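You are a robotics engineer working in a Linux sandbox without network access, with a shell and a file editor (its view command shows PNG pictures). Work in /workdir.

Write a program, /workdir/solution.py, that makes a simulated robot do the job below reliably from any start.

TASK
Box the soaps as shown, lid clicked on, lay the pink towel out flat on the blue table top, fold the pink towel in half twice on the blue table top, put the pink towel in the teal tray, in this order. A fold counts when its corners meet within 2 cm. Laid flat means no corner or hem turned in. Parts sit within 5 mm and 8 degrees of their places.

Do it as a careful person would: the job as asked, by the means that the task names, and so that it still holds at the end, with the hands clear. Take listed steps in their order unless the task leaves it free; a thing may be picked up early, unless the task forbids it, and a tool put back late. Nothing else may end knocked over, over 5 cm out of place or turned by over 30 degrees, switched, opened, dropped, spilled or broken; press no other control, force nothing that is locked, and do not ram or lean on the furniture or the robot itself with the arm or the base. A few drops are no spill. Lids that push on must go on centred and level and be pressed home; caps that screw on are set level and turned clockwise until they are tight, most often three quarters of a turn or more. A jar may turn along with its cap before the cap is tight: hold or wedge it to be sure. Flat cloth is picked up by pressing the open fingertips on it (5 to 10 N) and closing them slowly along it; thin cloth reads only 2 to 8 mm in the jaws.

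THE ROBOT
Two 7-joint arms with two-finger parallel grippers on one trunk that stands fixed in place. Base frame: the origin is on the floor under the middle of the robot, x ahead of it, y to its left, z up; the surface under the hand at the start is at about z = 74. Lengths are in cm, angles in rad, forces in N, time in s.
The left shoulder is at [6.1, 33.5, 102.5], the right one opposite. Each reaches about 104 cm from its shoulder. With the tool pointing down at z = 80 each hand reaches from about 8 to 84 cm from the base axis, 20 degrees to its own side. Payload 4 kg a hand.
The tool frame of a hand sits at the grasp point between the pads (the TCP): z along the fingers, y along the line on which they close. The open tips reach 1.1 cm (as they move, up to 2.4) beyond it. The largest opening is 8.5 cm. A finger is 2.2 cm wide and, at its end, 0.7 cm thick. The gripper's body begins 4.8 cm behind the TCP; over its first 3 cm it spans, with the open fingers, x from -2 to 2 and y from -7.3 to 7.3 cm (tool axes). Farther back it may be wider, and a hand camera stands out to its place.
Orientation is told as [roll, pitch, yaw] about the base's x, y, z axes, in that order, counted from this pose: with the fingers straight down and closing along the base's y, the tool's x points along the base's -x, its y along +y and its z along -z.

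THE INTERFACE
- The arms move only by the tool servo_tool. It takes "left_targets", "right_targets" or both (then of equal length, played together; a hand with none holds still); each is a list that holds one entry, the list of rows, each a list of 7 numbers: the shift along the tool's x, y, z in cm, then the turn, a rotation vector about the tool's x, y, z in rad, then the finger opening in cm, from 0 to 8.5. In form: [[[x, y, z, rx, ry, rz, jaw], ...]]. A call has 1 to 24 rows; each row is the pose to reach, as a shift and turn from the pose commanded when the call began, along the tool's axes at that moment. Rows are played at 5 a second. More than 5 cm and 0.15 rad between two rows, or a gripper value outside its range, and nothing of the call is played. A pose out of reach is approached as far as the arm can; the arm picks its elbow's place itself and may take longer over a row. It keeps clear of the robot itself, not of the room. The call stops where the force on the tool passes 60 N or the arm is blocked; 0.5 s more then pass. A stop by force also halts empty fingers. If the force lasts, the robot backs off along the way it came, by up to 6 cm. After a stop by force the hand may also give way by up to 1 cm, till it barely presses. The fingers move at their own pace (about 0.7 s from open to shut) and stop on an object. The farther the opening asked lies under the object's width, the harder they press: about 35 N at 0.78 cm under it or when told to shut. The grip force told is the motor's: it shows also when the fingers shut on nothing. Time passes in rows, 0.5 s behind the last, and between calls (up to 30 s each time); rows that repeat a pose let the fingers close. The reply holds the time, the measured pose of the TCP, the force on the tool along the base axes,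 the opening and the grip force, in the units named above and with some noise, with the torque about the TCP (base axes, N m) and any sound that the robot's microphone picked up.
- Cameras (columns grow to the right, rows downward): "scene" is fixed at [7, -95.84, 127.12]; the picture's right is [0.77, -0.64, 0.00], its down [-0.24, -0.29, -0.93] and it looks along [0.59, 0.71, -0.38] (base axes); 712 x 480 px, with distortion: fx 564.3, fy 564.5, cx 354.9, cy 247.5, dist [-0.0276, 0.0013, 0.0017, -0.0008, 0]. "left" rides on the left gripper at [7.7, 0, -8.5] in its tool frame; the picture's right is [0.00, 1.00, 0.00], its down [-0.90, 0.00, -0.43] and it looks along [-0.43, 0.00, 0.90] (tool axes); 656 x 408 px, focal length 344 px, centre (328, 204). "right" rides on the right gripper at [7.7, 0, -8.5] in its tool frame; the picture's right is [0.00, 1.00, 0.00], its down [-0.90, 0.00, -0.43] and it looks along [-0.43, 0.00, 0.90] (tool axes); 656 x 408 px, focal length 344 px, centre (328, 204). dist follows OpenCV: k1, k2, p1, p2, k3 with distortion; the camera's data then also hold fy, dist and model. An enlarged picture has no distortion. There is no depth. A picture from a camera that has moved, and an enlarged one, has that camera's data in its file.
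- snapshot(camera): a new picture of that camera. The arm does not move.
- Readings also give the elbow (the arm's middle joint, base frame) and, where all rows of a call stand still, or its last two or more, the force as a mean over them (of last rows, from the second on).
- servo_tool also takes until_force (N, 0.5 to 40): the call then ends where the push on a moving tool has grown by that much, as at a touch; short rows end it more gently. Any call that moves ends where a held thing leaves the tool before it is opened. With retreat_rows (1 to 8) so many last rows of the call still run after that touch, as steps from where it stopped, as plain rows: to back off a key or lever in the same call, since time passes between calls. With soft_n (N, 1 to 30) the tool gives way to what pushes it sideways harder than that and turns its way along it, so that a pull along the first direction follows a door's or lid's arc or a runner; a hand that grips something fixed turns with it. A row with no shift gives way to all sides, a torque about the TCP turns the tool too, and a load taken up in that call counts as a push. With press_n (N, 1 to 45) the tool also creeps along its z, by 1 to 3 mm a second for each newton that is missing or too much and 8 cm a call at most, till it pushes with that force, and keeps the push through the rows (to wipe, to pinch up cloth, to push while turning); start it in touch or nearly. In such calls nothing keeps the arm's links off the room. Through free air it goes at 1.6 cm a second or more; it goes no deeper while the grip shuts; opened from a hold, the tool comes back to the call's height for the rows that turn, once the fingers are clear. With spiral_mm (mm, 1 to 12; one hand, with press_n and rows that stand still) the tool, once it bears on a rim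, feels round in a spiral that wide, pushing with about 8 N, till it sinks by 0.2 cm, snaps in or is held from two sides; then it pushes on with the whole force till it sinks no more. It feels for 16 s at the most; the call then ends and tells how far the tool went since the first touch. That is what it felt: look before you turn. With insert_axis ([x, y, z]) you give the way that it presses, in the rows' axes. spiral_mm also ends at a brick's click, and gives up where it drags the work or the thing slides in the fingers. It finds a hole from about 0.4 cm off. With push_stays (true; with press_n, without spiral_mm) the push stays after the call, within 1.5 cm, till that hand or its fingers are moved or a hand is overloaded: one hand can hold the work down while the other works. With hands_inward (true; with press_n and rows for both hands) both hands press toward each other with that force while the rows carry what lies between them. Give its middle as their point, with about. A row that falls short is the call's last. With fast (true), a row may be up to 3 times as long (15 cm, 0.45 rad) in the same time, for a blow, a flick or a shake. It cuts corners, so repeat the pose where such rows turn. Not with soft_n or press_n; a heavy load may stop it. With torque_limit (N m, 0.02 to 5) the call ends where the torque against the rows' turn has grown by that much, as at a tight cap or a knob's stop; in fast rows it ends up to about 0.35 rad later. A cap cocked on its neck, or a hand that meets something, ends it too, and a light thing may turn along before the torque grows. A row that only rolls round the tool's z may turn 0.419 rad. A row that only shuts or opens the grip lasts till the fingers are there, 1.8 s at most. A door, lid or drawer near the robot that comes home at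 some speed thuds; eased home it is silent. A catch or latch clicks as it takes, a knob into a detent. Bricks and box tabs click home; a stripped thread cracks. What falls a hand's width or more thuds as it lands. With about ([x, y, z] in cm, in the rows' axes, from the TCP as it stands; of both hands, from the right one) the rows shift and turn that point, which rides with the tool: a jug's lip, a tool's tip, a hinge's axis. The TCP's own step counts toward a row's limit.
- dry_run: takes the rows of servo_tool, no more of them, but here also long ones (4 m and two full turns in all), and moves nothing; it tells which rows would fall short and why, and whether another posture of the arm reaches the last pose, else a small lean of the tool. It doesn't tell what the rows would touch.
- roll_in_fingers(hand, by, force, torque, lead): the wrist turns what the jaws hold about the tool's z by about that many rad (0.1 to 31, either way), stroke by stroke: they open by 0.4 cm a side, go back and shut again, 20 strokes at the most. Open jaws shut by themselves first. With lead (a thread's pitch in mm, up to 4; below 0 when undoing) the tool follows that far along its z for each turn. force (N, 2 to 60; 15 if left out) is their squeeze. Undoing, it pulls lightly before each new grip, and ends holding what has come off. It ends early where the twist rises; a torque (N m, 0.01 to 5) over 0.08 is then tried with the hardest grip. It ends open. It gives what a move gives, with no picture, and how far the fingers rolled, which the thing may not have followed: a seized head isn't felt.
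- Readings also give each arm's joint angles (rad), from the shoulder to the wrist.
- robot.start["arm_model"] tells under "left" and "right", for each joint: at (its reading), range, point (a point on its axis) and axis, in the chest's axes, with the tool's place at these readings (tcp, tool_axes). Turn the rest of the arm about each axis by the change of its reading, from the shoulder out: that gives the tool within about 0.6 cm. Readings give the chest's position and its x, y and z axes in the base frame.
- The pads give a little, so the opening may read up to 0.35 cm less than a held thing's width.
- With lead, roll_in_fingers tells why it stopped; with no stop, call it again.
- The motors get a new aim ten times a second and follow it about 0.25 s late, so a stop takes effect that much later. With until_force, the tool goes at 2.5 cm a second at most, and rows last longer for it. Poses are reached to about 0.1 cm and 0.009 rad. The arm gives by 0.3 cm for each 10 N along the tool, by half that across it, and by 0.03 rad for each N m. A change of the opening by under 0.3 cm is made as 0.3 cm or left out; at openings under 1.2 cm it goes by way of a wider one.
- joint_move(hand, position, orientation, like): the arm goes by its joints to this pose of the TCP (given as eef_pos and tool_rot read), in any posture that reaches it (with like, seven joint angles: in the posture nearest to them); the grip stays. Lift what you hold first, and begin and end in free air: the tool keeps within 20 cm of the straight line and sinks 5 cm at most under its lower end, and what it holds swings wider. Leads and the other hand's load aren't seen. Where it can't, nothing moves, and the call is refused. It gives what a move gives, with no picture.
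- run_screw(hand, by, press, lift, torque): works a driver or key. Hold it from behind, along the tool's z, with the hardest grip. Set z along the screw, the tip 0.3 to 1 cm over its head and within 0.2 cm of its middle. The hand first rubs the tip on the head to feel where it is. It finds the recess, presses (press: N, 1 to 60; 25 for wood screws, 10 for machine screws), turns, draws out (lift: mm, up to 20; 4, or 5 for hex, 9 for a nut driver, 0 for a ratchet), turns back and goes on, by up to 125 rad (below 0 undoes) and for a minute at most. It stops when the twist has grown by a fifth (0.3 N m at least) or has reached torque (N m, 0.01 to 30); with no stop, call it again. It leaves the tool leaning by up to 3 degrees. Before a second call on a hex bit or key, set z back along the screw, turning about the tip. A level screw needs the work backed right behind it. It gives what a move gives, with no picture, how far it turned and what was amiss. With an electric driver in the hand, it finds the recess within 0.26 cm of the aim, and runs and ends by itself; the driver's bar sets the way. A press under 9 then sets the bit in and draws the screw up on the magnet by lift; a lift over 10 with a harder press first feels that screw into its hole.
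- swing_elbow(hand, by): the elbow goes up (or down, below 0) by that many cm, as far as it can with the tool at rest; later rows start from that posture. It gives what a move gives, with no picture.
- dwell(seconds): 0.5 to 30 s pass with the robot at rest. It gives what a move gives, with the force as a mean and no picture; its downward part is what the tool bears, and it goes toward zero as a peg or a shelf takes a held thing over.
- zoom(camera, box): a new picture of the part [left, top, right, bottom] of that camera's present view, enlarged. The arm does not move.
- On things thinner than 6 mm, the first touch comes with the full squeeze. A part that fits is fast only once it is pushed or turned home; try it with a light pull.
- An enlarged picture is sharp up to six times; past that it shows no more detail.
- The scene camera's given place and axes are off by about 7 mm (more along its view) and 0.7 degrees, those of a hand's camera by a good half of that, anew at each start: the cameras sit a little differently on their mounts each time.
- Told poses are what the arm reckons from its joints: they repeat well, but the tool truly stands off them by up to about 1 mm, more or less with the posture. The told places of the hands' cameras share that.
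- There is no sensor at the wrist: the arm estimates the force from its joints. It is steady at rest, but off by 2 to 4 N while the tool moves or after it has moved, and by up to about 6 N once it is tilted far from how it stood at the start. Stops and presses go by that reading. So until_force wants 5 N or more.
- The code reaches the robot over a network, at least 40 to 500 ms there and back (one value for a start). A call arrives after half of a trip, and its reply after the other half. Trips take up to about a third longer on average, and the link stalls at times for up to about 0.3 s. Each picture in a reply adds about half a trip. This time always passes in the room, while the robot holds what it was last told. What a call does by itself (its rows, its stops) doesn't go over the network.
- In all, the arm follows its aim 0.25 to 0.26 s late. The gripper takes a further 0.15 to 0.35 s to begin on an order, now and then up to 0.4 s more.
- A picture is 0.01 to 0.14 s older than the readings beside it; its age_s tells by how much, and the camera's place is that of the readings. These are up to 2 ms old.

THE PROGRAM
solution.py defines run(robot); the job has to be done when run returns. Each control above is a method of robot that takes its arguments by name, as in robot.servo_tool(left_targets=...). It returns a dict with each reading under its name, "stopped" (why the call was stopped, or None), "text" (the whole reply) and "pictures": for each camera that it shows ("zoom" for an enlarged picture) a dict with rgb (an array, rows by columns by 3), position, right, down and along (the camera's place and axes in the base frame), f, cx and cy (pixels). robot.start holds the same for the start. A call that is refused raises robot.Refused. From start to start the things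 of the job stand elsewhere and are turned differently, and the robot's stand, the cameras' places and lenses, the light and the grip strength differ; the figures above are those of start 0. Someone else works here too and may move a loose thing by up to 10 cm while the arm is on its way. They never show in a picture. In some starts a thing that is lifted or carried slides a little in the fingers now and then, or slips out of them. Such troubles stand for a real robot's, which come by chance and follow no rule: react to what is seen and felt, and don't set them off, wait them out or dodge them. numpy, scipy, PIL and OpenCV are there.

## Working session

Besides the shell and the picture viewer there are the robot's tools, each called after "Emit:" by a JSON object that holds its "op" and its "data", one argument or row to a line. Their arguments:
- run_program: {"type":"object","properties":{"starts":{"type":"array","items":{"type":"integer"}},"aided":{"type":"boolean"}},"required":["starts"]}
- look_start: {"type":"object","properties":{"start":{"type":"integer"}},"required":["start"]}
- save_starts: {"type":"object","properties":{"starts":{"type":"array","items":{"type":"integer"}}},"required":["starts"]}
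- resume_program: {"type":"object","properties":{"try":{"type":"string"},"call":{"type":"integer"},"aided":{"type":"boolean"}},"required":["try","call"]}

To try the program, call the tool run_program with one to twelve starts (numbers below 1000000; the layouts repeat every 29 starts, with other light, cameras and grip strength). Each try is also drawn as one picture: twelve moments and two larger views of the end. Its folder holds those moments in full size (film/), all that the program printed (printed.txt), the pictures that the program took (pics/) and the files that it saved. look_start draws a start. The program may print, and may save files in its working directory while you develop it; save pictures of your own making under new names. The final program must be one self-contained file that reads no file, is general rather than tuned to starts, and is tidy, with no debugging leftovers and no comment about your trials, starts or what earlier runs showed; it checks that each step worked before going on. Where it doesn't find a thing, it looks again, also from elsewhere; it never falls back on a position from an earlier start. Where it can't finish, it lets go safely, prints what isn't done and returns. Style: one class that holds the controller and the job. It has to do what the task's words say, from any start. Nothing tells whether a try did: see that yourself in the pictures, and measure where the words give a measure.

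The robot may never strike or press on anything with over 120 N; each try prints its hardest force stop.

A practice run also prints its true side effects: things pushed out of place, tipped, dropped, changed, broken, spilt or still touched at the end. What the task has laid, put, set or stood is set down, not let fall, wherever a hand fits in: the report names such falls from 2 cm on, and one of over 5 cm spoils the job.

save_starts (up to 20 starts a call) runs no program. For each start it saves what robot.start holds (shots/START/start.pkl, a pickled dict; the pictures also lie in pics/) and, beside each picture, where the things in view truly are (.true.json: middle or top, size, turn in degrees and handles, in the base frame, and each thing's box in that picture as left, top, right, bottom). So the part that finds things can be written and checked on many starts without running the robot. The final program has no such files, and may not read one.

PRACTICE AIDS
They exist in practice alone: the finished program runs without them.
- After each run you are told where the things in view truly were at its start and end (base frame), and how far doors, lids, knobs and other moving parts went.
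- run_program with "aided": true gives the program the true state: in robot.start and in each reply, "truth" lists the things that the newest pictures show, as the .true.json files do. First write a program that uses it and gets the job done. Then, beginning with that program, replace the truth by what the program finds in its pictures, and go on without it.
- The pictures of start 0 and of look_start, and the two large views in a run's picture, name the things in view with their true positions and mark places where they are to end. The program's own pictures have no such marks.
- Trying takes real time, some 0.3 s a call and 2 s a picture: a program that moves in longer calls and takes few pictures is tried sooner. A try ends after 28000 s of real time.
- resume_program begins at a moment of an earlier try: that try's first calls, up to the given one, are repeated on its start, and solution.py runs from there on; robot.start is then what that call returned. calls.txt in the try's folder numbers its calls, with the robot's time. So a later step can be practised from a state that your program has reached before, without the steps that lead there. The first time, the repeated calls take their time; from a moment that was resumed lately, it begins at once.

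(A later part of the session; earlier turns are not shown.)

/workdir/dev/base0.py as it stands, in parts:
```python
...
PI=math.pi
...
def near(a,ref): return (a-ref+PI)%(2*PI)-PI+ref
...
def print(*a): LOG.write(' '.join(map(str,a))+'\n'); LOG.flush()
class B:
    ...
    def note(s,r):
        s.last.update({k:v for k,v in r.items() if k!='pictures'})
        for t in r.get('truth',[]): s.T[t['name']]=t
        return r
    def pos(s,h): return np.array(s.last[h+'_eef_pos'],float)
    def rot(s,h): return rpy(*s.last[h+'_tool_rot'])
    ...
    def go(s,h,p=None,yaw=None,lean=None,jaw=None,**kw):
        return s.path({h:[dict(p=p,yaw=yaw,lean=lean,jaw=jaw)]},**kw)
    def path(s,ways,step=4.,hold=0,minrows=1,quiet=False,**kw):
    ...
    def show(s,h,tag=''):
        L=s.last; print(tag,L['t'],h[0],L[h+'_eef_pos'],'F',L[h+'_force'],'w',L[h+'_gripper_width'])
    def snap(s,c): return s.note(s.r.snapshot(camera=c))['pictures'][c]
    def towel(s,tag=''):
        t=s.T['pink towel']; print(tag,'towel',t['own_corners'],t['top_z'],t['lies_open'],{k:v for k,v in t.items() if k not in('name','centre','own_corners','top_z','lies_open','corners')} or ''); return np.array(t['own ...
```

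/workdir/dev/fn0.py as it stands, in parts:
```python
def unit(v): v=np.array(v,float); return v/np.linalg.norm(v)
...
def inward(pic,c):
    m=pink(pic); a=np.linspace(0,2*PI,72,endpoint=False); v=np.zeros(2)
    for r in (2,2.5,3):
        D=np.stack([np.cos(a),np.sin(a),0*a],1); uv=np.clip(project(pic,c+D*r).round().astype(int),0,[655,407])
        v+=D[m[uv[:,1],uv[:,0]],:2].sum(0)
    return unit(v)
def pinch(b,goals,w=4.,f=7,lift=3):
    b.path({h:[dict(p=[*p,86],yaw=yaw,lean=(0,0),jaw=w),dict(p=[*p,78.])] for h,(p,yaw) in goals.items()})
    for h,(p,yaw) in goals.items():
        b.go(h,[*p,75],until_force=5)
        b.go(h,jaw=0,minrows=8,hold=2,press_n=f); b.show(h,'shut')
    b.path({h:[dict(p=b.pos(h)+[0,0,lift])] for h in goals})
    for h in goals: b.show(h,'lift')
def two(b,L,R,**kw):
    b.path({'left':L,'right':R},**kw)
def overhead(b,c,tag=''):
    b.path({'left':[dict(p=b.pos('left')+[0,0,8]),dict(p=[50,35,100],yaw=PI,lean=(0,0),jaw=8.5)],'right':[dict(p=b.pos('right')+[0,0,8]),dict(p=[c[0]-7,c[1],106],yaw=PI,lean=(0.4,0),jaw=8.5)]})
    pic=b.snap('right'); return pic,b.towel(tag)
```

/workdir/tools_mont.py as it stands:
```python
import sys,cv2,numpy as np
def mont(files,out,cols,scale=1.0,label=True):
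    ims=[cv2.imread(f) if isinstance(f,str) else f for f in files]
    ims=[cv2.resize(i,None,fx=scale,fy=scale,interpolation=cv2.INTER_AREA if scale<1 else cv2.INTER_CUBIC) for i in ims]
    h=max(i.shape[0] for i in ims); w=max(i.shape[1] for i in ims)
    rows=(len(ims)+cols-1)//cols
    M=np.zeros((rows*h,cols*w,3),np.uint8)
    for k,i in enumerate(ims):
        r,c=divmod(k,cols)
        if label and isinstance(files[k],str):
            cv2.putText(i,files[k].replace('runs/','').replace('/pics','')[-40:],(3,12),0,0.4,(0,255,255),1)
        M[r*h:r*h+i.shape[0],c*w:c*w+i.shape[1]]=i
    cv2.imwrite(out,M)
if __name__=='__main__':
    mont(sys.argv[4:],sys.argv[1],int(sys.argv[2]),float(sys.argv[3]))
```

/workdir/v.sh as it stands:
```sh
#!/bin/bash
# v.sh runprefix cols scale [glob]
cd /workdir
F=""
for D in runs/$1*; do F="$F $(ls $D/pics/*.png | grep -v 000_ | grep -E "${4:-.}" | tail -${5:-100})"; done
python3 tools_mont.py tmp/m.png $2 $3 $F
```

```bash
cd /workdir; D=$(ls runs | tail -1); echo $D; cat runs/$D/log.txt; tail -n 30 runs/$D/calls.txt | tr '\n' ';'; ./v.sh $D 3 0.8 . 6
```

```text
007_start6
laid towel [[62.5, 13.7, 74.3], [62.8, -23.7, 74.3], [38.6, -22.6, 75.8], [38.4, 12.7, 76.9]] 78.6 0.82 
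 43.4 l [39.24, 11.86, 76.92] F [0.8, -2.9, -0.3] w 0.2
 43.4 r [39.14, -21.94, 76.95] F [1.2, 1.8, 1.6] w 0.43
free towel [[62.4, 13.7, 74.3], [62.7, -23.7, 74.3], [38.2, -22.9, 75.6], [37.4, 12.9, 74.3]] 75.6 0.9 
29.945839166641235
1 5.4 s servo_tool;2 6.7 s servo_tool;3 6.8 s snapshot;4 10.3 s servo_tool;5 13.3 s servo_tool;6 15.0 s servo_tool;7 24.3 s servo_tool;8 25.9 s servo_tool;9 29.2 s servo_tool;10 30.1 s servo_tool;11 30.1 s snapshot;12 30.2 s snapshot;13 32.6 s servo_tool;14 33.8 s servo_tool;15 34.9 s servo_tool;16 36.1 s servo_tool;17 37.2 s servo_tool;18 37.3 s snapshot;19 42.7 s servo_tool;20 43.4 s servo_tool;21 43.5 s snapshot;22 43.6 s snapshot;23 43.7 s snapshot;24 46.6 s servo_tool;25 46.7 s snapshot;26 46.8 s snapshot;27 51.8 s servo_tool;28 51.8 s snapshot;
```

View /workdir/tmp/m.png

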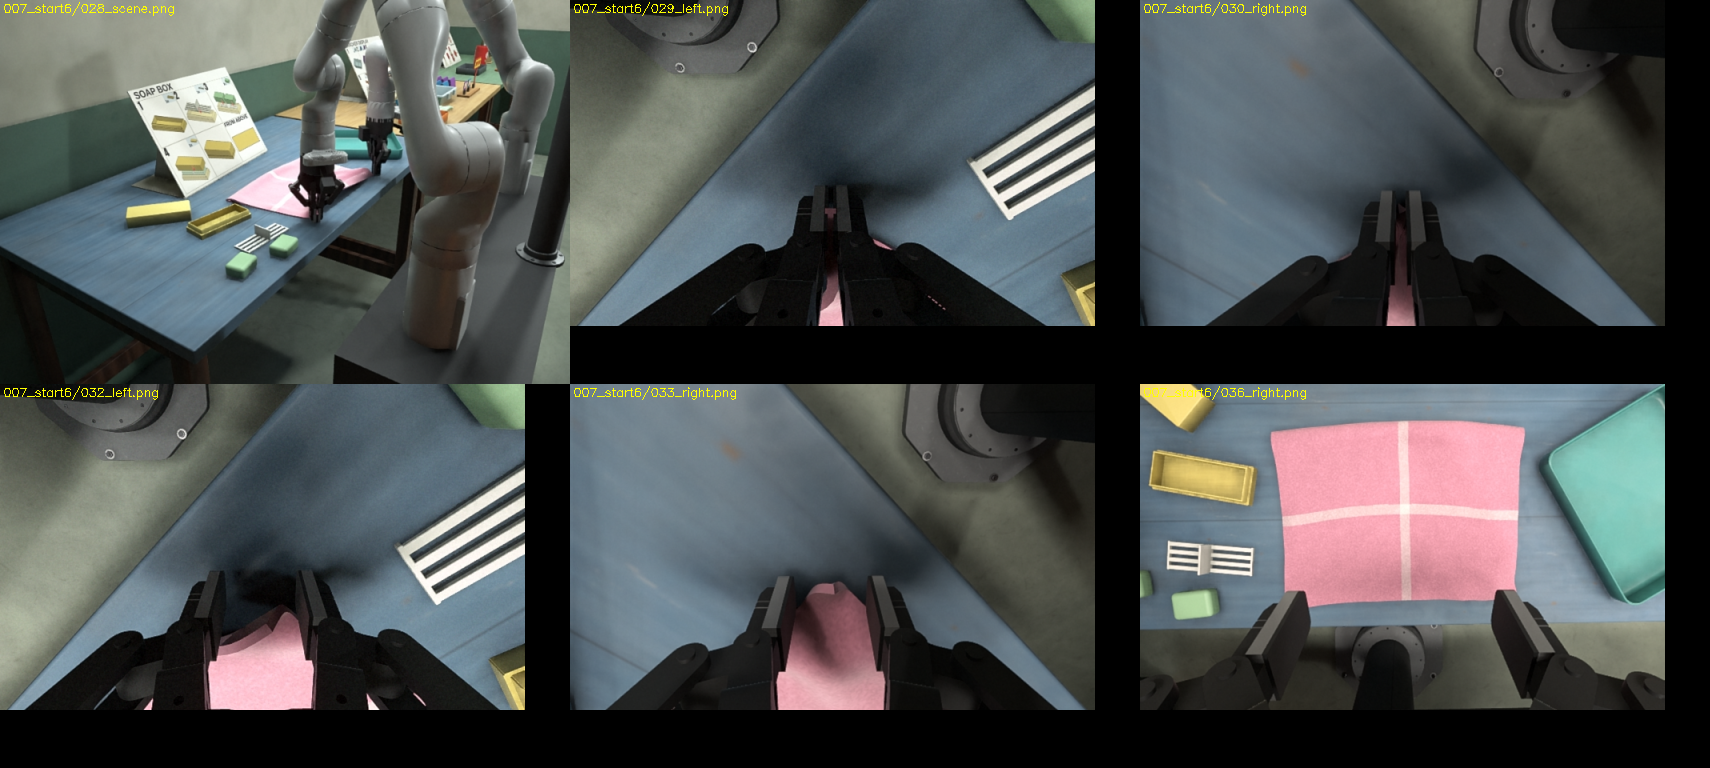

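```bash
cd /workdir; cat dev/base0.py dev/fn0.py > solution.py; cat >> solution.py <<'E'
def run(robot):
    b=B(robot); t0=time.time(); x0=35.2; y=-5; w=16.8
    pic,C=overhead(b,[x0+13,y],'free')
    b.note(robot.dwell(seconds=5)); b.snap('right'); C=b.towel('waited')
    b.go('right',[50,-35,95])
    m=C.mean(0)
    for i,h in((2,'right'),(3,'left'),(1,'right'),(0,'left')):
        d=unit(np.sign(C[i]-m)[:2]); yaw=math.atan2(d[1],d[0])+(PI if d[0]>0 else 0)
        p=C[i][:2]-d*6
        b.path({h:[dict(p=[*p,85],yaw=yaw,lean=(0,0),jaw=0),dict(p=[*p,78])]})
        b.go(h,[*p,75],until_force=5); b.show(h,'touch')
        b.go(h,b.pos(h)+[*d*6,0],step=1,press_n=3); b.show(h,'wiped')
        b.go(h,b.pos(h)+[0,0,8]); b.snap(h); b.towel(i)
        b.go(h,[50,35 if h=='left' else -35,95])
    pic,C=overhead(b,[x0+13,y],'free')
    print(time.time()-t0)
E
```

```text
(no output)
```

Emit:
{"op": "resume_program", "data": {
  "try": "007_start6",
  "call": 28,
  "aided": true
}}

```text
start 6: the program ran to its end; ended at 102 s after 31 calls; force stops 0; side effects: none; picture: runs/008_start6/film.png
truly, at the start (base frame, cm): soap dish middle [57.6, 24.2, 75.1], turned -101.0 degrees; drain grid middle [45.4, 24.2, 75.4], turned -96.0 degrees; green soap middle [41.5, 36.2, 75.2], turned 97.0 degrees; green soap middle [38.6, 26.1, 75.2], turned 96.0 degrees; soap dish lid middle [71.3, 29.7, 75.4], turned -132.0 degrees; pink towel middle [57.8, -6.4, 76.2], its own corners [[67.4, -3.8, 74.5], [61.8, -15.5, 74.3], [61.1, -20.6, 74.5], [54.7, 5.4, 76.2]], 30% lying open; blue table top top [69.2, -3.0, 74.0], turned -90.0 degrees; towel tray top [54.0, -41.7, 74.4], turned -60.0 degrees; leaflet middle [85.7, -1.6, 87.3], turned -85.0 degrees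; teal tray middle [54.0, -41.7, 75.7], turned -60.0 degrees
truly, at the end (base frame, cm): soap dish middle [57.6, 24.2, 75.1], turned -101.0 degrees; drain grid middle [45.4, 24.2, 75.4], turned -96.0 degrees; green soap middle [41.5, 36.2, 75.2], turned 97.0 degrees; green soap middle [38.6, 26.1, 75.2], turned 96.0 degrees; soap dish lid middle [71.3, 29.7, 75.4], turned -132.0 degrees; pink towel middle [52.7, -4.0, 74.5], its own corners [[61.1, 14.8, 74.3], [62.4, -22.8, 74.3], [38.6, -22.9, 75.2], [38.5, 14.8, 74.3]], 90% lying open; blue table top top [69.2, -3.0, 74.0], turned -90.0 degrees; towel tray top [54.0, -41.7, 74.4], turned -60.0 degrees
```

```bash
cd /workdir; D=$(ls runs | tail -1); echo $D; cat runs/$D/log.txt; tail -n 1 runs/$D/calls.txt | tr '\n' ';'; ./v.sh $D 3 0.8 . 6
```

```text
008_start6
free towel [[62.4, 13.7, 74.3], [62.7, -23.7, 74.3], [38.2, -22.9, 75.6], [37.4, 12.9, 74.3]] 75.6 0.9 
waited towel [[62.4, 13.7, 74.3], [62.7, -23.7, 74.3], [38.2, -22.9, 75.6], [37.4, 12.9, 74.3]] 75.6 0.9 
touch 66.3 r [42.4, -18.64, 76.81] F [-1.3, -0.3, 5.3] w 0.0
wiped 68.0 r [38.1, -22.86, 76.89] F [0.1, 2.1, 2.1] w 0.0
2 towel [[60.7, 10.2, 74.3], [60.1, -26.0, 74.3], [34.1, -26.9, 75.2], [35.2, 10.4, 74.3]] 76.2 0.93 
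touch 74.6 l [41.68, 8.58, 76.79] F [0.3, 1.2, 3.9] w 0.0
wiped 76.3 l [37.44, 12.86, 76.8] F [1.8, -2.0, 3.5] w 0.0
3 towel [[56.4, 15.0, 74.3], [58.4, -22.4, 74.3], [32.5, -23.1, 74.8], [31.3, 14.2, 72.9]] 75.4 0.93 
touch 84.2 r [58.49, -19.47, 77.09] F [-2.0, -0.8, 4.7] w 0.0
wiped 85.9 r [62.75, -23.69, 77.15] F [-2.1, 0.4, 2.8] w 0.0
1 towel [[57.0, 10.5, 74.3], [62.3, -26.6, 74.4], [36.6, -27.0, 75.3], [34.6, 10.5, 74.3]] 76.4 0.89 
touch 94.2 l [58.18, 9.42, 77.08] F [-1.0, 1.9, 3.8] w 0.0
wiped 95.9 l [62.39, 13.69, 77.07] F [0.0, 0.2, 3.5] w 0.0
0 towel [[61.1, 14.8, 74.3], [62.4, -22.8, 74.3], [38.6, -22.9, 75.2], [38.5, 14.8, 74.3]] 76.3 0.9 
free towel [[61.1, 14.8, 74.3], [62.4, -22.8, 74.3], [38.6, -22.9, 75.2], [38.5, 14.8, 74.3]] 76.3 0.9 
62.973865270614624
59 102.4 s snapshot;
```

View /workdir/tmp/m.png

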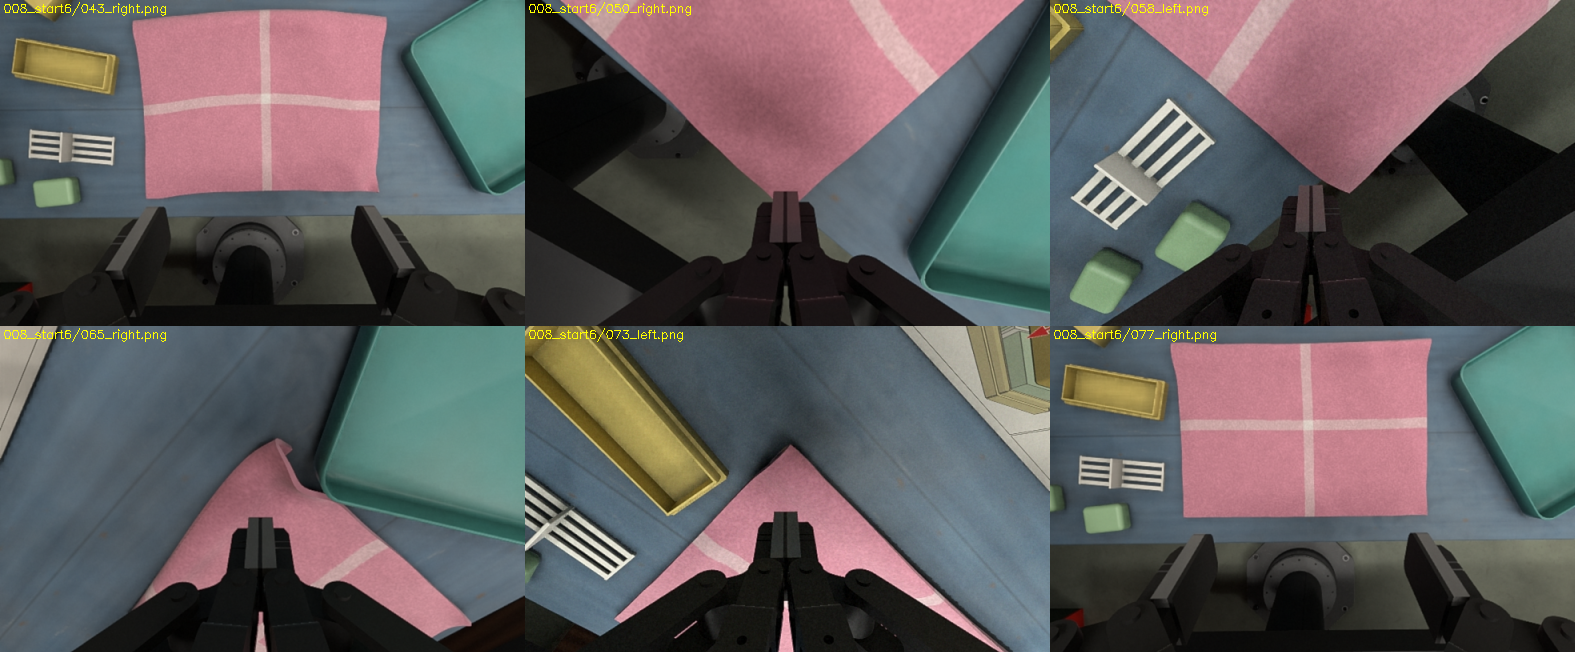

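View /workdir/runs/008_start6/film.png

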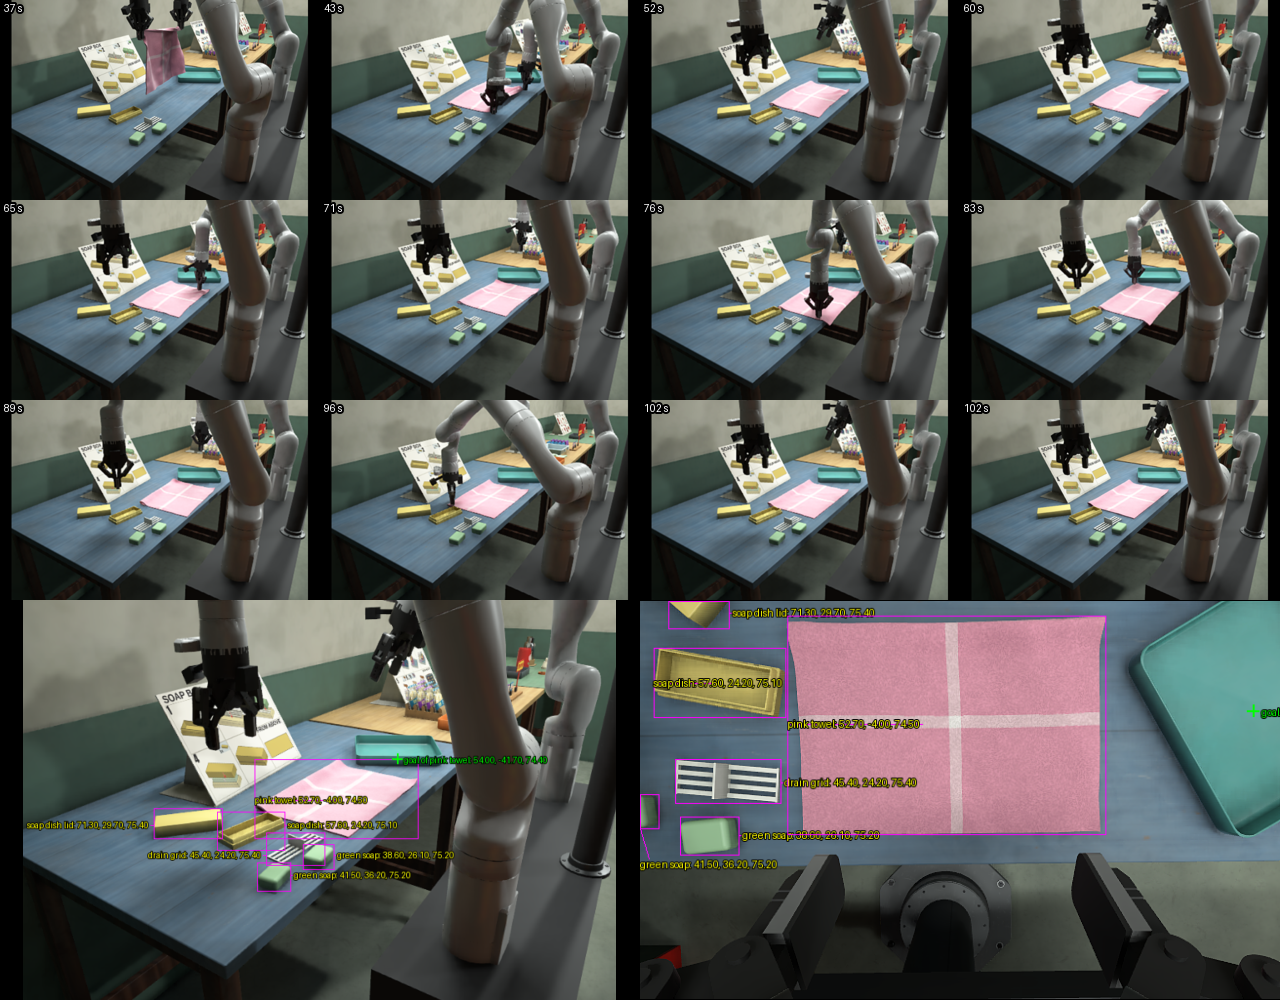

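```bash
cd /workdir; cat > dev/util.py <<'E'
import json,cv2,numpy as np
def load(p):
    d=json.load(open(p.replace('.png','.json'))); d={k:(np.array(v) if isinstance(v,list) else v) for k,v in d.items()}
    d['rgb']=cv2.imread(p)[...,::-1].copy(); return d
def project(pic,P):
    d=np.array(P,float)-pic['position']; z=d@pic['along']
    return np.stack([pic['cx']+pic['f']*(d@pic['right'])/z,pic['cy']+pic['f']*(d@pic['down'])/z],-1)
def ortho(pic,x0,x1,y0,y1,z=74.6,s=10,marks=()):
    X,Y=np.meshgrid(np.arange(x1,x0,-1/s),np.arange(y1,y0,-1/s),indexing='ij')
    uv=project(pic,np.stack([X,Y,0*X+z],-1)).astype(np.float32)
    im=cv2.remap(pic['rgb'],uv[...,0],uv[...,1],cv2.INTER_LINEAR)[...,::-1].copy()
    for x in range(int(x0)//5*5+5,int(x1),5): cv2.line(im,(0,int((x1-x)*s)),(8,int((x1-x)*s)),(0,255,255)); cv2.putText(im,str(x),(9,int((x1-x)*s)+4),0,.35,(0,255,255))
    for y in range(int(y0)//5*5+5,int(y1),5): cv2.line(im,(int((y1-y)*s),0),(int((y1-y)*s),8),(0,255,255)); cv2.putText(im,str(y),(int((y1-y)*s)-8,18),0,.35,(0,255,255))
    for m in marks: cv2.circle(im,(int((y1-m[1])*s),int((x1-m[0])*s)),3,(0,255,0),-1)
    return im
E
python3 - <<'E'
import sys; sys.path.insert(0,'dev')
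from util import *
a=ortho(load('runs/008_start6/pics/043_right.png'),30,72,-30,20,s=14,marks=[[62.4, 13.7, 74.3], [62.7, -23.7, 74.3], [38.2, -22.9, 75.6], [37.4, 12.9, 74.3]])
b=ortho(load('runs/008_start6/pics/077_right.png'),30,72,-30,20,s=14,marks=[[61.1, 14.8, 74.3], [62.4, -22.8, 74.3], [38.6, -22.9, 75.2], [38.5, 14.8, 74.3]])
cv2.imwrite('tmp/m.png',np.hstack([a,b]))
E
```

```text
(no output)
```

View /workdir/tmp/m.png

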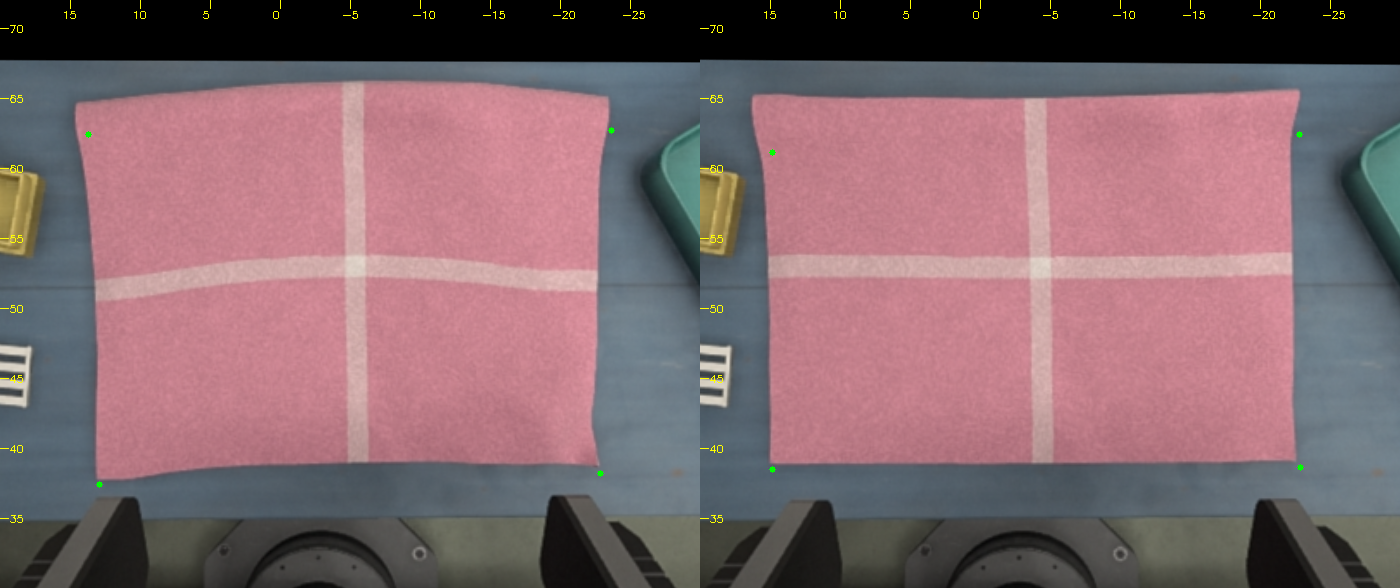

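```bash
cd /workdir
python3 - <<'E'
s=open('dev/fn0.py').read()
s=s.replace("""        b.go(h,jaw=0,minrows=8,hold=2,press_n=f); b.show(h,'shut')""","""        for k in range(3):
            if not b.go(h,jaw=0,minrows=6,hold=2,press_n=f)['stopped']: break""")
s=s.replace("    for h in goals: b.show(h,'lift')\n","    print('widths',[b.last[h+'_gripper_width'] for h in goals])\n")
s=s.replace("c[0]-7,c[1],106","c[0]-11,c[1],106")
s=s.replace("def pinch(b,goals,w=4.,f=7,lift=3):","def pinch(b,goals,w=4.,f=7,lift=3,lean=(0,0)):").replace("yaw=yaw,lean=(0,0),jaw=w","yaw=yaw,lean=lean,jaw=w")
s+='''
def ang(d): return math.atan2(d[1],d[0])
def spread(b,way):
    C=b.towel(); m=C.mean(0); x0=b.T['blue table top']['top'][0]-34
    pic,C=overhead(b,m-[1,0,0])
    G={}
    b.go('right',[50,-28,95],PI/2,(0,0))
    for h,c in(('left',C[3]),('right',C[2])):
        d=inward(pic,c)
        G[h]=(c[:2]+d*1.5,ang(d))
    pinch(b,G,w=3.5)
    y=-4
    two(b,[dict(p=b.pos('left')+[0,0,10]),dict(p=[x0+16,y+15,111],yaw=-PI/2,lean=(.2,0))],[dict(p=b.pos('right')+[0,0,10]),dict(p=[x0+16,y-15,111],yaw=PI/2,lean=(.2,0))])
    for k in range(6):
        two(b,[dict(p=b.pos('left')+[0,.7,0])],[dict(p=b.pos('right')-[0,.7,0])],hold=2)
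        F=(b.last['left_force'][1]-b.last['right_force'][1])/2
        if F<-2.5: break
    b.snap('scene'); b.towel('hang %.1f %.1f'%(b.pos('left')[1]-b.pos('right')[1],F))
    w=(b.pos('left')[1]-b.pos('right')[1])/2-0.2
    if way=='A':
        W=[(x0+37,110),(x0+37,109),(x0+28,103),(x0+16,90),(x0+8,80),(x0+3.5,76.9)]
        Y=[0,0,0,0.3,0.7,0.78]; N=[.45,.45,.3,.3,.2,0]
    else:
        W=[(x0-3,110),(x0-3,92),(x0+4,86),(x0+14,80),(x0+24,78),(x0+30,76.9)]
        Y=[0,0,0,0,-0.3,-0.5]; N=[0,0,0,0,0,0]
    two(b,[dict(p=[x,y+w,z],yaw=-PI/2+a,lean=(n,0)) for (x,z),a,n in zip(W,Y,N)],[dict(p=[x,y-w,z],yaw=PI/2-a,lean=(n,0)) for (x,z),a,n in zip(W,Y,N)],step=2.5)
    two(b,[dict(jaw=4)],[dict(jaw=4)],minrows=4)
    return overhead(b,[x0+17,y],'flat')
def arc(a,c,hgt,n=6,z1=77.3):
    out=[]
    for k in range(1,n+1):
        t=PI*k/n; p=a+(c-a)*(1-math.cos(t))/2
        out.append([p[0],p[1],z1+hgt*math.sin(t)])
    return out
'''
open('dev/fn0.py','w').write(s)
E
cat dev/base0.py dev/fn0.py > solution.py; cat >> solution.py <<'E'
def run(robot):
    import os
    b=B(robot); t0=time.time(); print(os.getcwd())
    v=int(np.random.default_rng().integers(4))
    import re; m=re.search(r'start(\d+)',os.getcwd())
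    if m: v=int(m.group(1))//29%4
    print('variant',v)
    pic,C=spread(b,'AB'[v%2])
    o=np.argsort(C[:,0]); nearc=sorted(o[:2],key=lambda i:-C[i,1]); farc=sorted(o[2:],key=lambda i:-C[i,1])
    b.go('right',[50,-28,95],PI/2,(0,0))
    G={};E={}
    for h,n,f,s in(('left',nearc[0],farc[0],1),('right',nearc[1],farc[1],-1)):
        if v<2:
            G[h]=(C[f][:2]+[-0.8,-1.5*s],-PI/2*s); E[h]=(C[n][:2]+[0.8,-1.5*s],-PI/2*s)
        else:
            G[h]=(C[f][:2]+[-1.1,-1.1*s],ang([-1,-s])); E[h]=(C[n][:2]+[1.1,-1.1*s],ang([1,-s]))
    pinch(b,G,w=3.5,lift=1); b.snap('left'); b.snap('right'); b.towel('held')
    ways={}
    for h in G:
        ways[h]=[dict(p=p,yaw=G[h][1]+(near(E[h][1],G[h][1])-G[h][1])*(k+1)/6) for k,p in enumerate(arc(G[h][0],E[h][0],9,z1=77.5))]
    b.path(ways,step=2); b.snap('left'); b.snap('right'); b.towel('over')
    two(b,[dict(jaw=4)],[dict(jaw=4)],minrows=4)
    pic,C=overhead(b,C.mean(0),'fold1'); b.snap('scene')
    print(time.time()-t0)
E
```

```text
(no output)
```

Emit:
{"op": "run_program", "data": {
  "starts": [6,35,64,93],
  "aided": true
}}

```text
start 6: the program ran to its end; ended at 95 s after 36 calls; force stops 0; side effects: none; picture: runs/009_start6/film.png
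truly, at the start (base frame, cm): soap dish middle [57.6, 24.2, 75.1], turned -101.0 degrees; drain grid middle [45.4, 24.2, 75.4], turned -96.0 degrees; green soap middle [41.5, 36.2, 75.2], turned 97.0 degrees; green soap middle [38.6, 26.1, 75.2], turned 96.0 degrees; soap dish lid middle [71.3, 29.7, 75.4], turned -132.0 degrees; pink towel middle [57.8, -6.4, 76.2], its own corners [[67.4, -3.8, 74.5], [61.8, -15.5, 74.3], [61.1, -20.6, 74.5], [54.7, 5.4, 76.2]], 30% lying open; blue table top top [69.2, -3.0, 74.0], turned -90.0 degrees; towel tray top [54.0, -41.7, 74.4], turned -60.0 degrees; leaflet middle [85.7, -1.6, 87.3], turned -85.0 degrees; teal tray middle [54.0, -41.7, 75.7], turned -60.0 degrees
truly, at the end (base frame, cm): soap dish middle [57.6, 24.2, 75.1], turned -101.0 degrees; drain grid middle [45.4, 24.2, 75.4], turned -96.0 degrees; green soap middle [41.5, 36.2, 75.2], turned 97.0 degrees; green soap middle [38.6, 26.1, 75.2], turned 96.0 degrees; soap dish lid middle [71.3, 29.7, 75.4], turned -132.0 degrees; pink towel middle [46.6, -1.7, 74.9], its own corners [[41.2, 15.8, 74.9], [61.9, -12.1, 74.3], [39.0, -22.3, 74.4], [39.4, 15.2, 74.3]], 57% lying open; blue table top top [69.2, -3.0, 74.0], turned -90.0 degrees; towel tray top [54.0, -41.7, 74.4], turned -60.0 degrees

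start 35: the program ran to its end; ended at 88 s after 36 calls; force stops 0; side effects: none; picture: runs/009_start35/film.png
truly, at the start (base frame, cm): soap dish middle [57.6, 24.1, 75.1], turned -101.0 degrees; drain grid middle [45.4, 24.2, 75.4], turned -96.0 degrees; green soap middle [41.5, 36.2, 75.2], turned 97.0 degrees; green soap middle [38.6, 26.1, 75.2], turned 96.0 degrees; soap dish lid middle [71.3, 29.7, 75.4], turned -132.0 degrees; pink towel middle [57.8, -6.4, 76.2], its own corners [[67.4, -3.8, 74.5], [61.8, -15.5, 74.3], [61.1, -20.6, 74.5], [54.7, 5.4, 76.2]], 30% lying open; blue table top top [69.2, -3.0, 74.0], turned -90.0 degrees; towel tray top [54.0, -41.7, 74.4], turned -60.0 degrees
truly, at the end (base frame, cm): soap dish middle [57.6, 24.1, 75.1], turned -101.0 degrees; drain grid middle [45.4, 24.2, 75.4], turned -96.0 degrees; green soap middle [41.5, 36.2, 75.2], turned 97.0 degrees; green soap middle [38.6, 26.1, 75.2], turned 96.0 degrees; soap dish lid middle [71.3, 29.7, 75.4], turned -132.0 degrees; pink towel middle [49.4, -6.4, 74.7], its own corners [[39.7, 13.7, 74.3], [42.5, -23.8, 74.3], [42.0, -24.8, 77.0], [66.6, 2.6, 74.3]], 63% lying open; blue table top top [69.2, -3.0, 74.0], turned -90.0 degrees; towel tray top [54.0, -41.7, 74.4], turned -60.0 degrees

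start 64: the program ran to its end; ended at 102 s after 37 calls; force stops 0; side effects: none; picture: runs/009_start64/film.png
truly, at the start (base frame, cm): soap dish middle [57.6, 24.1, 75.1], turned -101.0 degrees; drain grid middle [45.4, 24.2, 75.4], turned -96.0 degrees; green soap middle [41.5, 36.2, 75.2], turned 97.0 degrees; green soap middle [38.6, 26.1, 75.2], turned 96.0 degrees; soap dish lid middle [71.3, 29.7, 75.4], turned -132.0 degrees; pink towel middle [57.8, -6.4, 76.2], its own corners [[67.4, -3.8, 74.5], [61.8, -15.5, 74.3], [61.1, -20.6, 74.5], [54.7, 5.4, 76.2]], 30% lying open; blue table top top [69.2, -3.0, 74.0], turned -90.0 degrees; towel tray top [54.0, -41.7, 74.4], turned -60.0 degrees; teal tray middle [54.0, -41.7, 75.7], turned -60.0 degrees
truly, at the end (base frame, cm): soap dish middle [59.0, 23.0, 75.1], turned -100.0 degrees; drain grid middle [45.4, 24.2, 75.4], turned -96.0 degrees; green soap middle [41.5, 36.2, 75.2], turned 97.0 degrees; green soap middle [38.6, 26.1, 75.2], turned 96.0 degrees; soap dish lid middle [71.3, 29.7, 75.4], turned -132.0 degrees; pink towel middle [48.9, -4.7, 74.8], its own corners [[60.3, 11.8, 74.3], [48.9, -23.5, 75.3], [37.1, -22.8, 74.3], [36.1, 14.3, 74.3]], 70% lying open; blue table top top [69.2, -3.0, 74.0], turned -90.0 degrees; towel tray top [54.0, -41.7, 74.4], turned -60.0 degrees

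start 93: the program ran to its end; ended at 96 s after 37 calls; force stops 0; side effects: none; picture: runs/009_start93/film.png
truly, at the start (base frame, cm): soap dish middle [57.6, 24.1, 75.1], turned -101.0 degrees; drain grid middle [45.4, 24.2, 75.4], turned -96.0 degrees; green soap middle [41.5, 36.2, 75.2], turned 97.0 degrees; green soap middle [38.6, 26.1, 75.2], turned 96.0 degrees; soap dish lid middle [71.3, 29.7, 75.4], turned -132.0 degrees; pink towel middle [57.8, -6.4, 76.2], its own corners [[67.4, -3.8, 74.5], [61.8, -15.5, 74.3], [61.1, -20.6, 74.5], [54.7, 5.4, 76.2]], 30% lying open; blue table top top [69.2, -3.0, 74.0], turned -90.0 degrees; towel tray top [54.0, -41.7, 74.4], turned -60.0 degrees
truly, at the end (base frame, cm): soap dish middle [57.6, 24.1, 75.1], turned -101.0 degrees; drain grid middle [45.4, 24.2, 75.4], turned -96.0 degrees; green soap middle [41.5, 36.2, 75.2], turned 97.0 degrees; green soap middle [38.6, 26.1, 75.2], turned 96.0 degrees; soap dish lid middle [71.3, 29.7, 75.4], turned -132.0 degrees; pink towel middle [48.7, -6.4, 74.7], its own corners [[40.1, 14.1, 74.3], [39.5, -23.2, 75.1], [40.4, -24.3, 75.9], [66.5, 2.1, 74.3]], 64% lying open; blue table top top [69.2, -3.0, 74.0], turned -90.0 degrees; towel tray top [54.0, -41.7, 74.4], turned -60.0 degrees
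```

```bash
cd /workdir; P=$(ls runs | tail -1 | cut -c1-3); tail -n 30 runs/$P*/log.txt | grep -v '^ towel'; ./v.sh $P 7 0.42 . 7
```

```text
==> runs/009_start35/log.txt <==
/workdir/runs/009_start35
variant 1
widths [0.28, 0.64]
hang 34.1 -3.5 towel [[52.3, 12.7, 84.3], [51.5, -22.2, 84.7], [51.4, -22.0, 109.9], [51.2, 14.5, 111.3]] 113.0 0.12 
flat towel [[38.6, 13.8, 74.3], [41.1, -23.7, 74.7], [67.4, -20.8, 77.1], [67.6, 13.8, 74.3]] 77.6 0.94 
widths [0.0, 0.28]
held towel [[39.0, 13.8, 74.3], [42.0, -23.7, 74.7], [66.6, -21.4, 77.8], [68.7, 13.7, 74.3]] 78.0 0.91 
over towel [[39.7, 13.8, 74.3], [41.8, -23.7, 74.3], [41.9, -24.4, 78.1], [66.4, 2.4, 74.4]] 78.3 0.61 
fold1 towel [[39.7, 13.7, 74.3], [42.5, -23.8, 74.3], [42.0, -24.8, 77.0], [66.6, 2.6, 74.3]] 77.7 0.63 
218.59804916381836

==> runs/009_start6/log.txt <==
/workdir/runs/009_start6
variant 0
widths [0.24, 0.53]
hang 33.9 -3.5 towel [[50.2, 15.1, 84.5], [49.4, -20.1, 83.0], [51.7, -22.2, 109.8], [51.2, 14.4, 111.0]] 113.1 0.13 
flat towel [[61.0, 15.7, 74.3], [63.0, -21.5, 74.3], [37.8, -21.9, 74.7], [36.7, 14.4, 74.3]] 75.7 0.9 
  ! {'stopped': 'stopped in row 1 (right hand): the held thing left the tool; the commanded pose is now the measured one', 'stopped in row 1 (right hand)': 'the held thing left the tool; the commanded pose is now the measured one'}
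widths [0.43, 0.0]
held towel [[60.1, 15.7, 74.3], [62.4, -21.4, 74.3], [38.0, -22.1, 74.8], [38.1, 15.6, 74.3]] 77.1 0.88 
over towel [[40.8, 15.1, 75.4], [61.9, -12.1, 74.3], [39.0, -22.3, 74.4], [37.7, 14.7, 74.2]] 77.3 0.55 
fold1 towel [[41.2, 15.8, 74.9], [61.9, -12.1, 74.3], [39.0, -22.3, 74.4], [39.4, 15.2, 74.3]] 77.1 0.57 
237.24786758422852

==> runs/009_start64/log.txt <==
/workdir/runs/009_start64
variant 2
widths [0.4, 0.27]
hang 35.2 -4.6 towel [[50.7, 15.5, 83.4], [52.4, -21.4, 81.5], [51.7, -23.2, 109.2], [51.3, 14.9, 110.5]] 111.8 0.11 
flat towel [[58.7, 16.1, 74.3], [63.0, -21.2, 74.3], [37.4, -22.0, 74.3], [34.5, 13.3, 74.3]] 75.6 0.89 
widths [0.0, 0.32]
held towel [[59.8, 15.0, 74.3], [62.0, -22.1, 74.5], [38.2, -22.8, 74.3], [35.1, 13.9, 74.3]] 75.8 0.87 
  ! {'stopped': 'stopped in row 12 (right hand): the held thing left the tool; the commanded pose is now the measured one', 'stopped in row 12 (right hand)': 'the held thing left the tool; the commanded pose is now the measured one'}
over towel [[60.3, 11.8, 74.3], [48.9, -23.5, 75.3], [37.1, -22.8, 74.3], [36.1, 14.3, 74.3]] 77.3 0.7 
fold1 towel [[60.3, 11.8, 74.3], [48.9, -23.5, 75.3], [37.1, -22.8, 74.3], [36.1, 14.3, 74.3]] 77.3 0.7 
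233.7990005016327

==> runs/009_start93/log.txt <==
/workdir/runs/009_start93
variant 3
widths [0.24, 0.67]
hang 35.0 -6.0 towel [[50.4, 14.4, 83.9], [51.8, -21.8, 83.3], [51.6, -23.3, 109.7], [51.2, 14.8, 111.0]] 112.7 0.12 
flat towel [[38.3, 13.7, 74.3], [39.8, -23.8, 75.3], [67.8, -23.1, 74.3], [67.7, 14.1, 74.3]] 75.4 0.99 
widths [0.0, 0.36]
held towel [[39.3, 14.1, 74.3], [40.3, -23.6, 75.2], [68.0, -23.2, 74.4], [68.4, 14.1, 74.3]] 76.3 0.95 
over towel [[40.1, 14.1, 74.3], [39.1, -22.9, 74.9], [39.6, -24.0, 75.1], [66.5, 2.0, 74.3]] 76.7 0.64 
fold1 towel [[40.1, 14.1, 74.3], [39.5, -23.2, 75.1], [40.4, -24.3, 75.9], [66.5, 2.1, 74.3]] 77.3 0.64 
236.19525742530823
```

View /workdir/tmp/m.png

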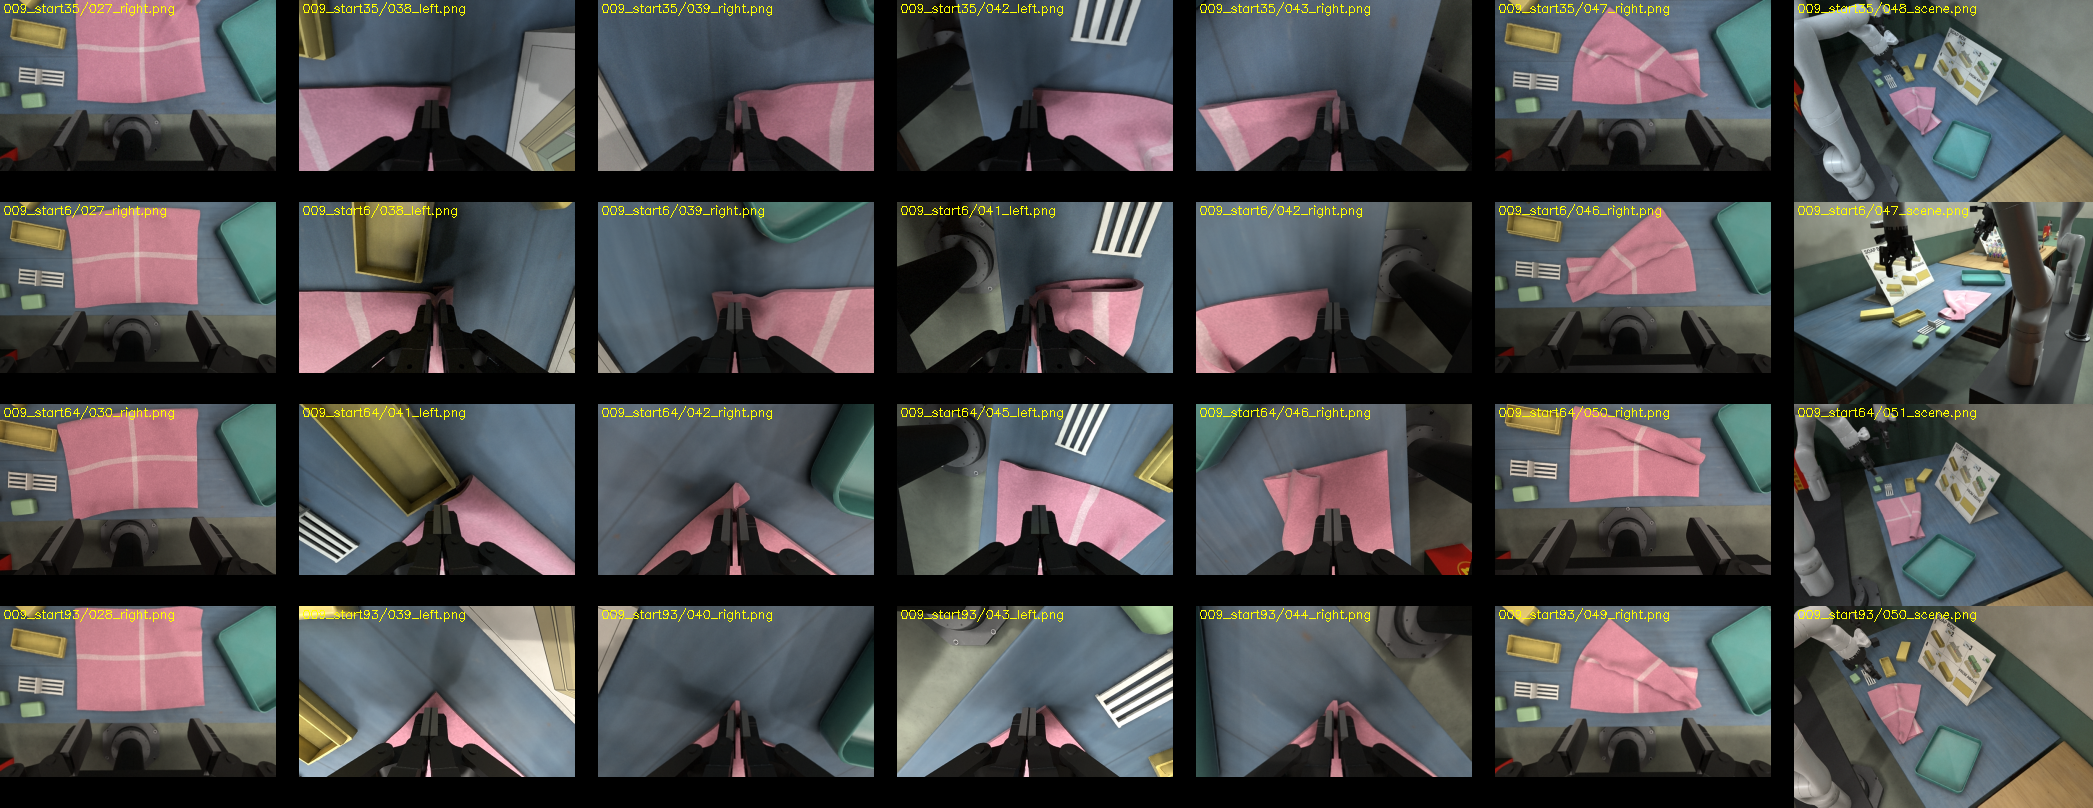

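```bash
cd /workdir
cat dev/base0.py dev/fn0.py > solution.py; cat >> solution.py <<'E'
def run(robot):
    import os,re
    b=B(robot); t0=time.time()
    v=int(re.search(r'start(\d+)',os.getcwd()).group(1)); rng=np.random.default_rng(v)
    pic,C=spread(b,'B')
    two(b,[dict(p=[50,20,90],yaw=-PI/2,lean=(0,0))],[dict(p=[50,-25,90],yaw=PI/2,lean=(0,0))])
    for k in range(8):
        o=np.argsort(C[:,0]); cs=sorted(o[:2] if k%2 else o[2:],key=lambda i:-C[i,1]); sx=1 if k%2 else -1
        ways={};P={}
        f=float(rng.choice([6,10,15])); n=int(rng.choice([6,14]))
        for h,i,s in(('left',cs[0],1),('right',cs[1],-1)):
            typ=rng.choice(['D','E','S']); w=float(rng.choice([3.5,4.5,5.5]))
            if typ=='D': a=float(rng.choice([1.8,2.6,3.4])); p=C[i][:2]+unit([sx,-s])*a; yaw=ang([sx,-s])
            if typ=='E': a=float(rng.choice([1.0,1.8,2.6])); p=C[i][:2]+[sx*a,-s*1.6]; yaw=-PI/2*s
            if typ=='S': a=float(rng.choice([1.0,1.8,2.6])); p=C[i][:2]+[sx*1.6,-s*a]; yaw=PI
            P[h]=(typ,w,a,i,p)
            ways[h]=[dict(p=[*p,83],yaw=yaw,jaw=w),dict(p=[*p,77.2])]
        b.path(ways)
        two(b,[{}],[{}],minrows=4,press_n=f)
        z0={h:b.pos(h)[2] for h in P}
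        for j in range(3):
            r=b.path({h:[dict(jaw=0)] for h in P},minrows=n,hold=2,press_n=f,quiet=True)
            if not r['stopped']: break
        w0={h:b.last[h+'_gripper_width'] for h in P}
        for j in range(3):
            r=b.path({h:[dict(p=[*P[h][4],82])] for h in P},quiet=True)
            if not r['stopped']: break
        b.snap('left'); b.snap('right'); H=np.array(b.T['pink towel']['own_corners']); w1={h:b.last[h+'_gripper_width'] for h in P}; T={h:b.rot(h).T@(H[P[h][3]]-b.pos(h)) for h in P}
        b.path({h:[dict(p=[*P[h][4],77.3])] for h in P},quiet=True)
        b.path({h:[dict(jaw=P[h][1]+.5)] for h in P},minrows=3)
        b.path({h:[dict(p=[*P[h][4],86])] for h in P}); b.snap('left'); N=np.array(b.T['pink towel']['own_corners'])
        for h in P:
            typ,w,a,i,p=P[h]
            print('P',typ,w,a,'f',f,'n',n,'|',h[0],k,'z0 %.1f'%z0[h],'w',w0[h],w1[h],'tip',T[h].round(1),'before z',C[i][2],'after',(N[i]-[*C[i][:2],74.3]).round(1),b.T['pink towel']['lies_open'])
        C=N
    print(time.time()-t0)
E
```

```text
(no output)
```

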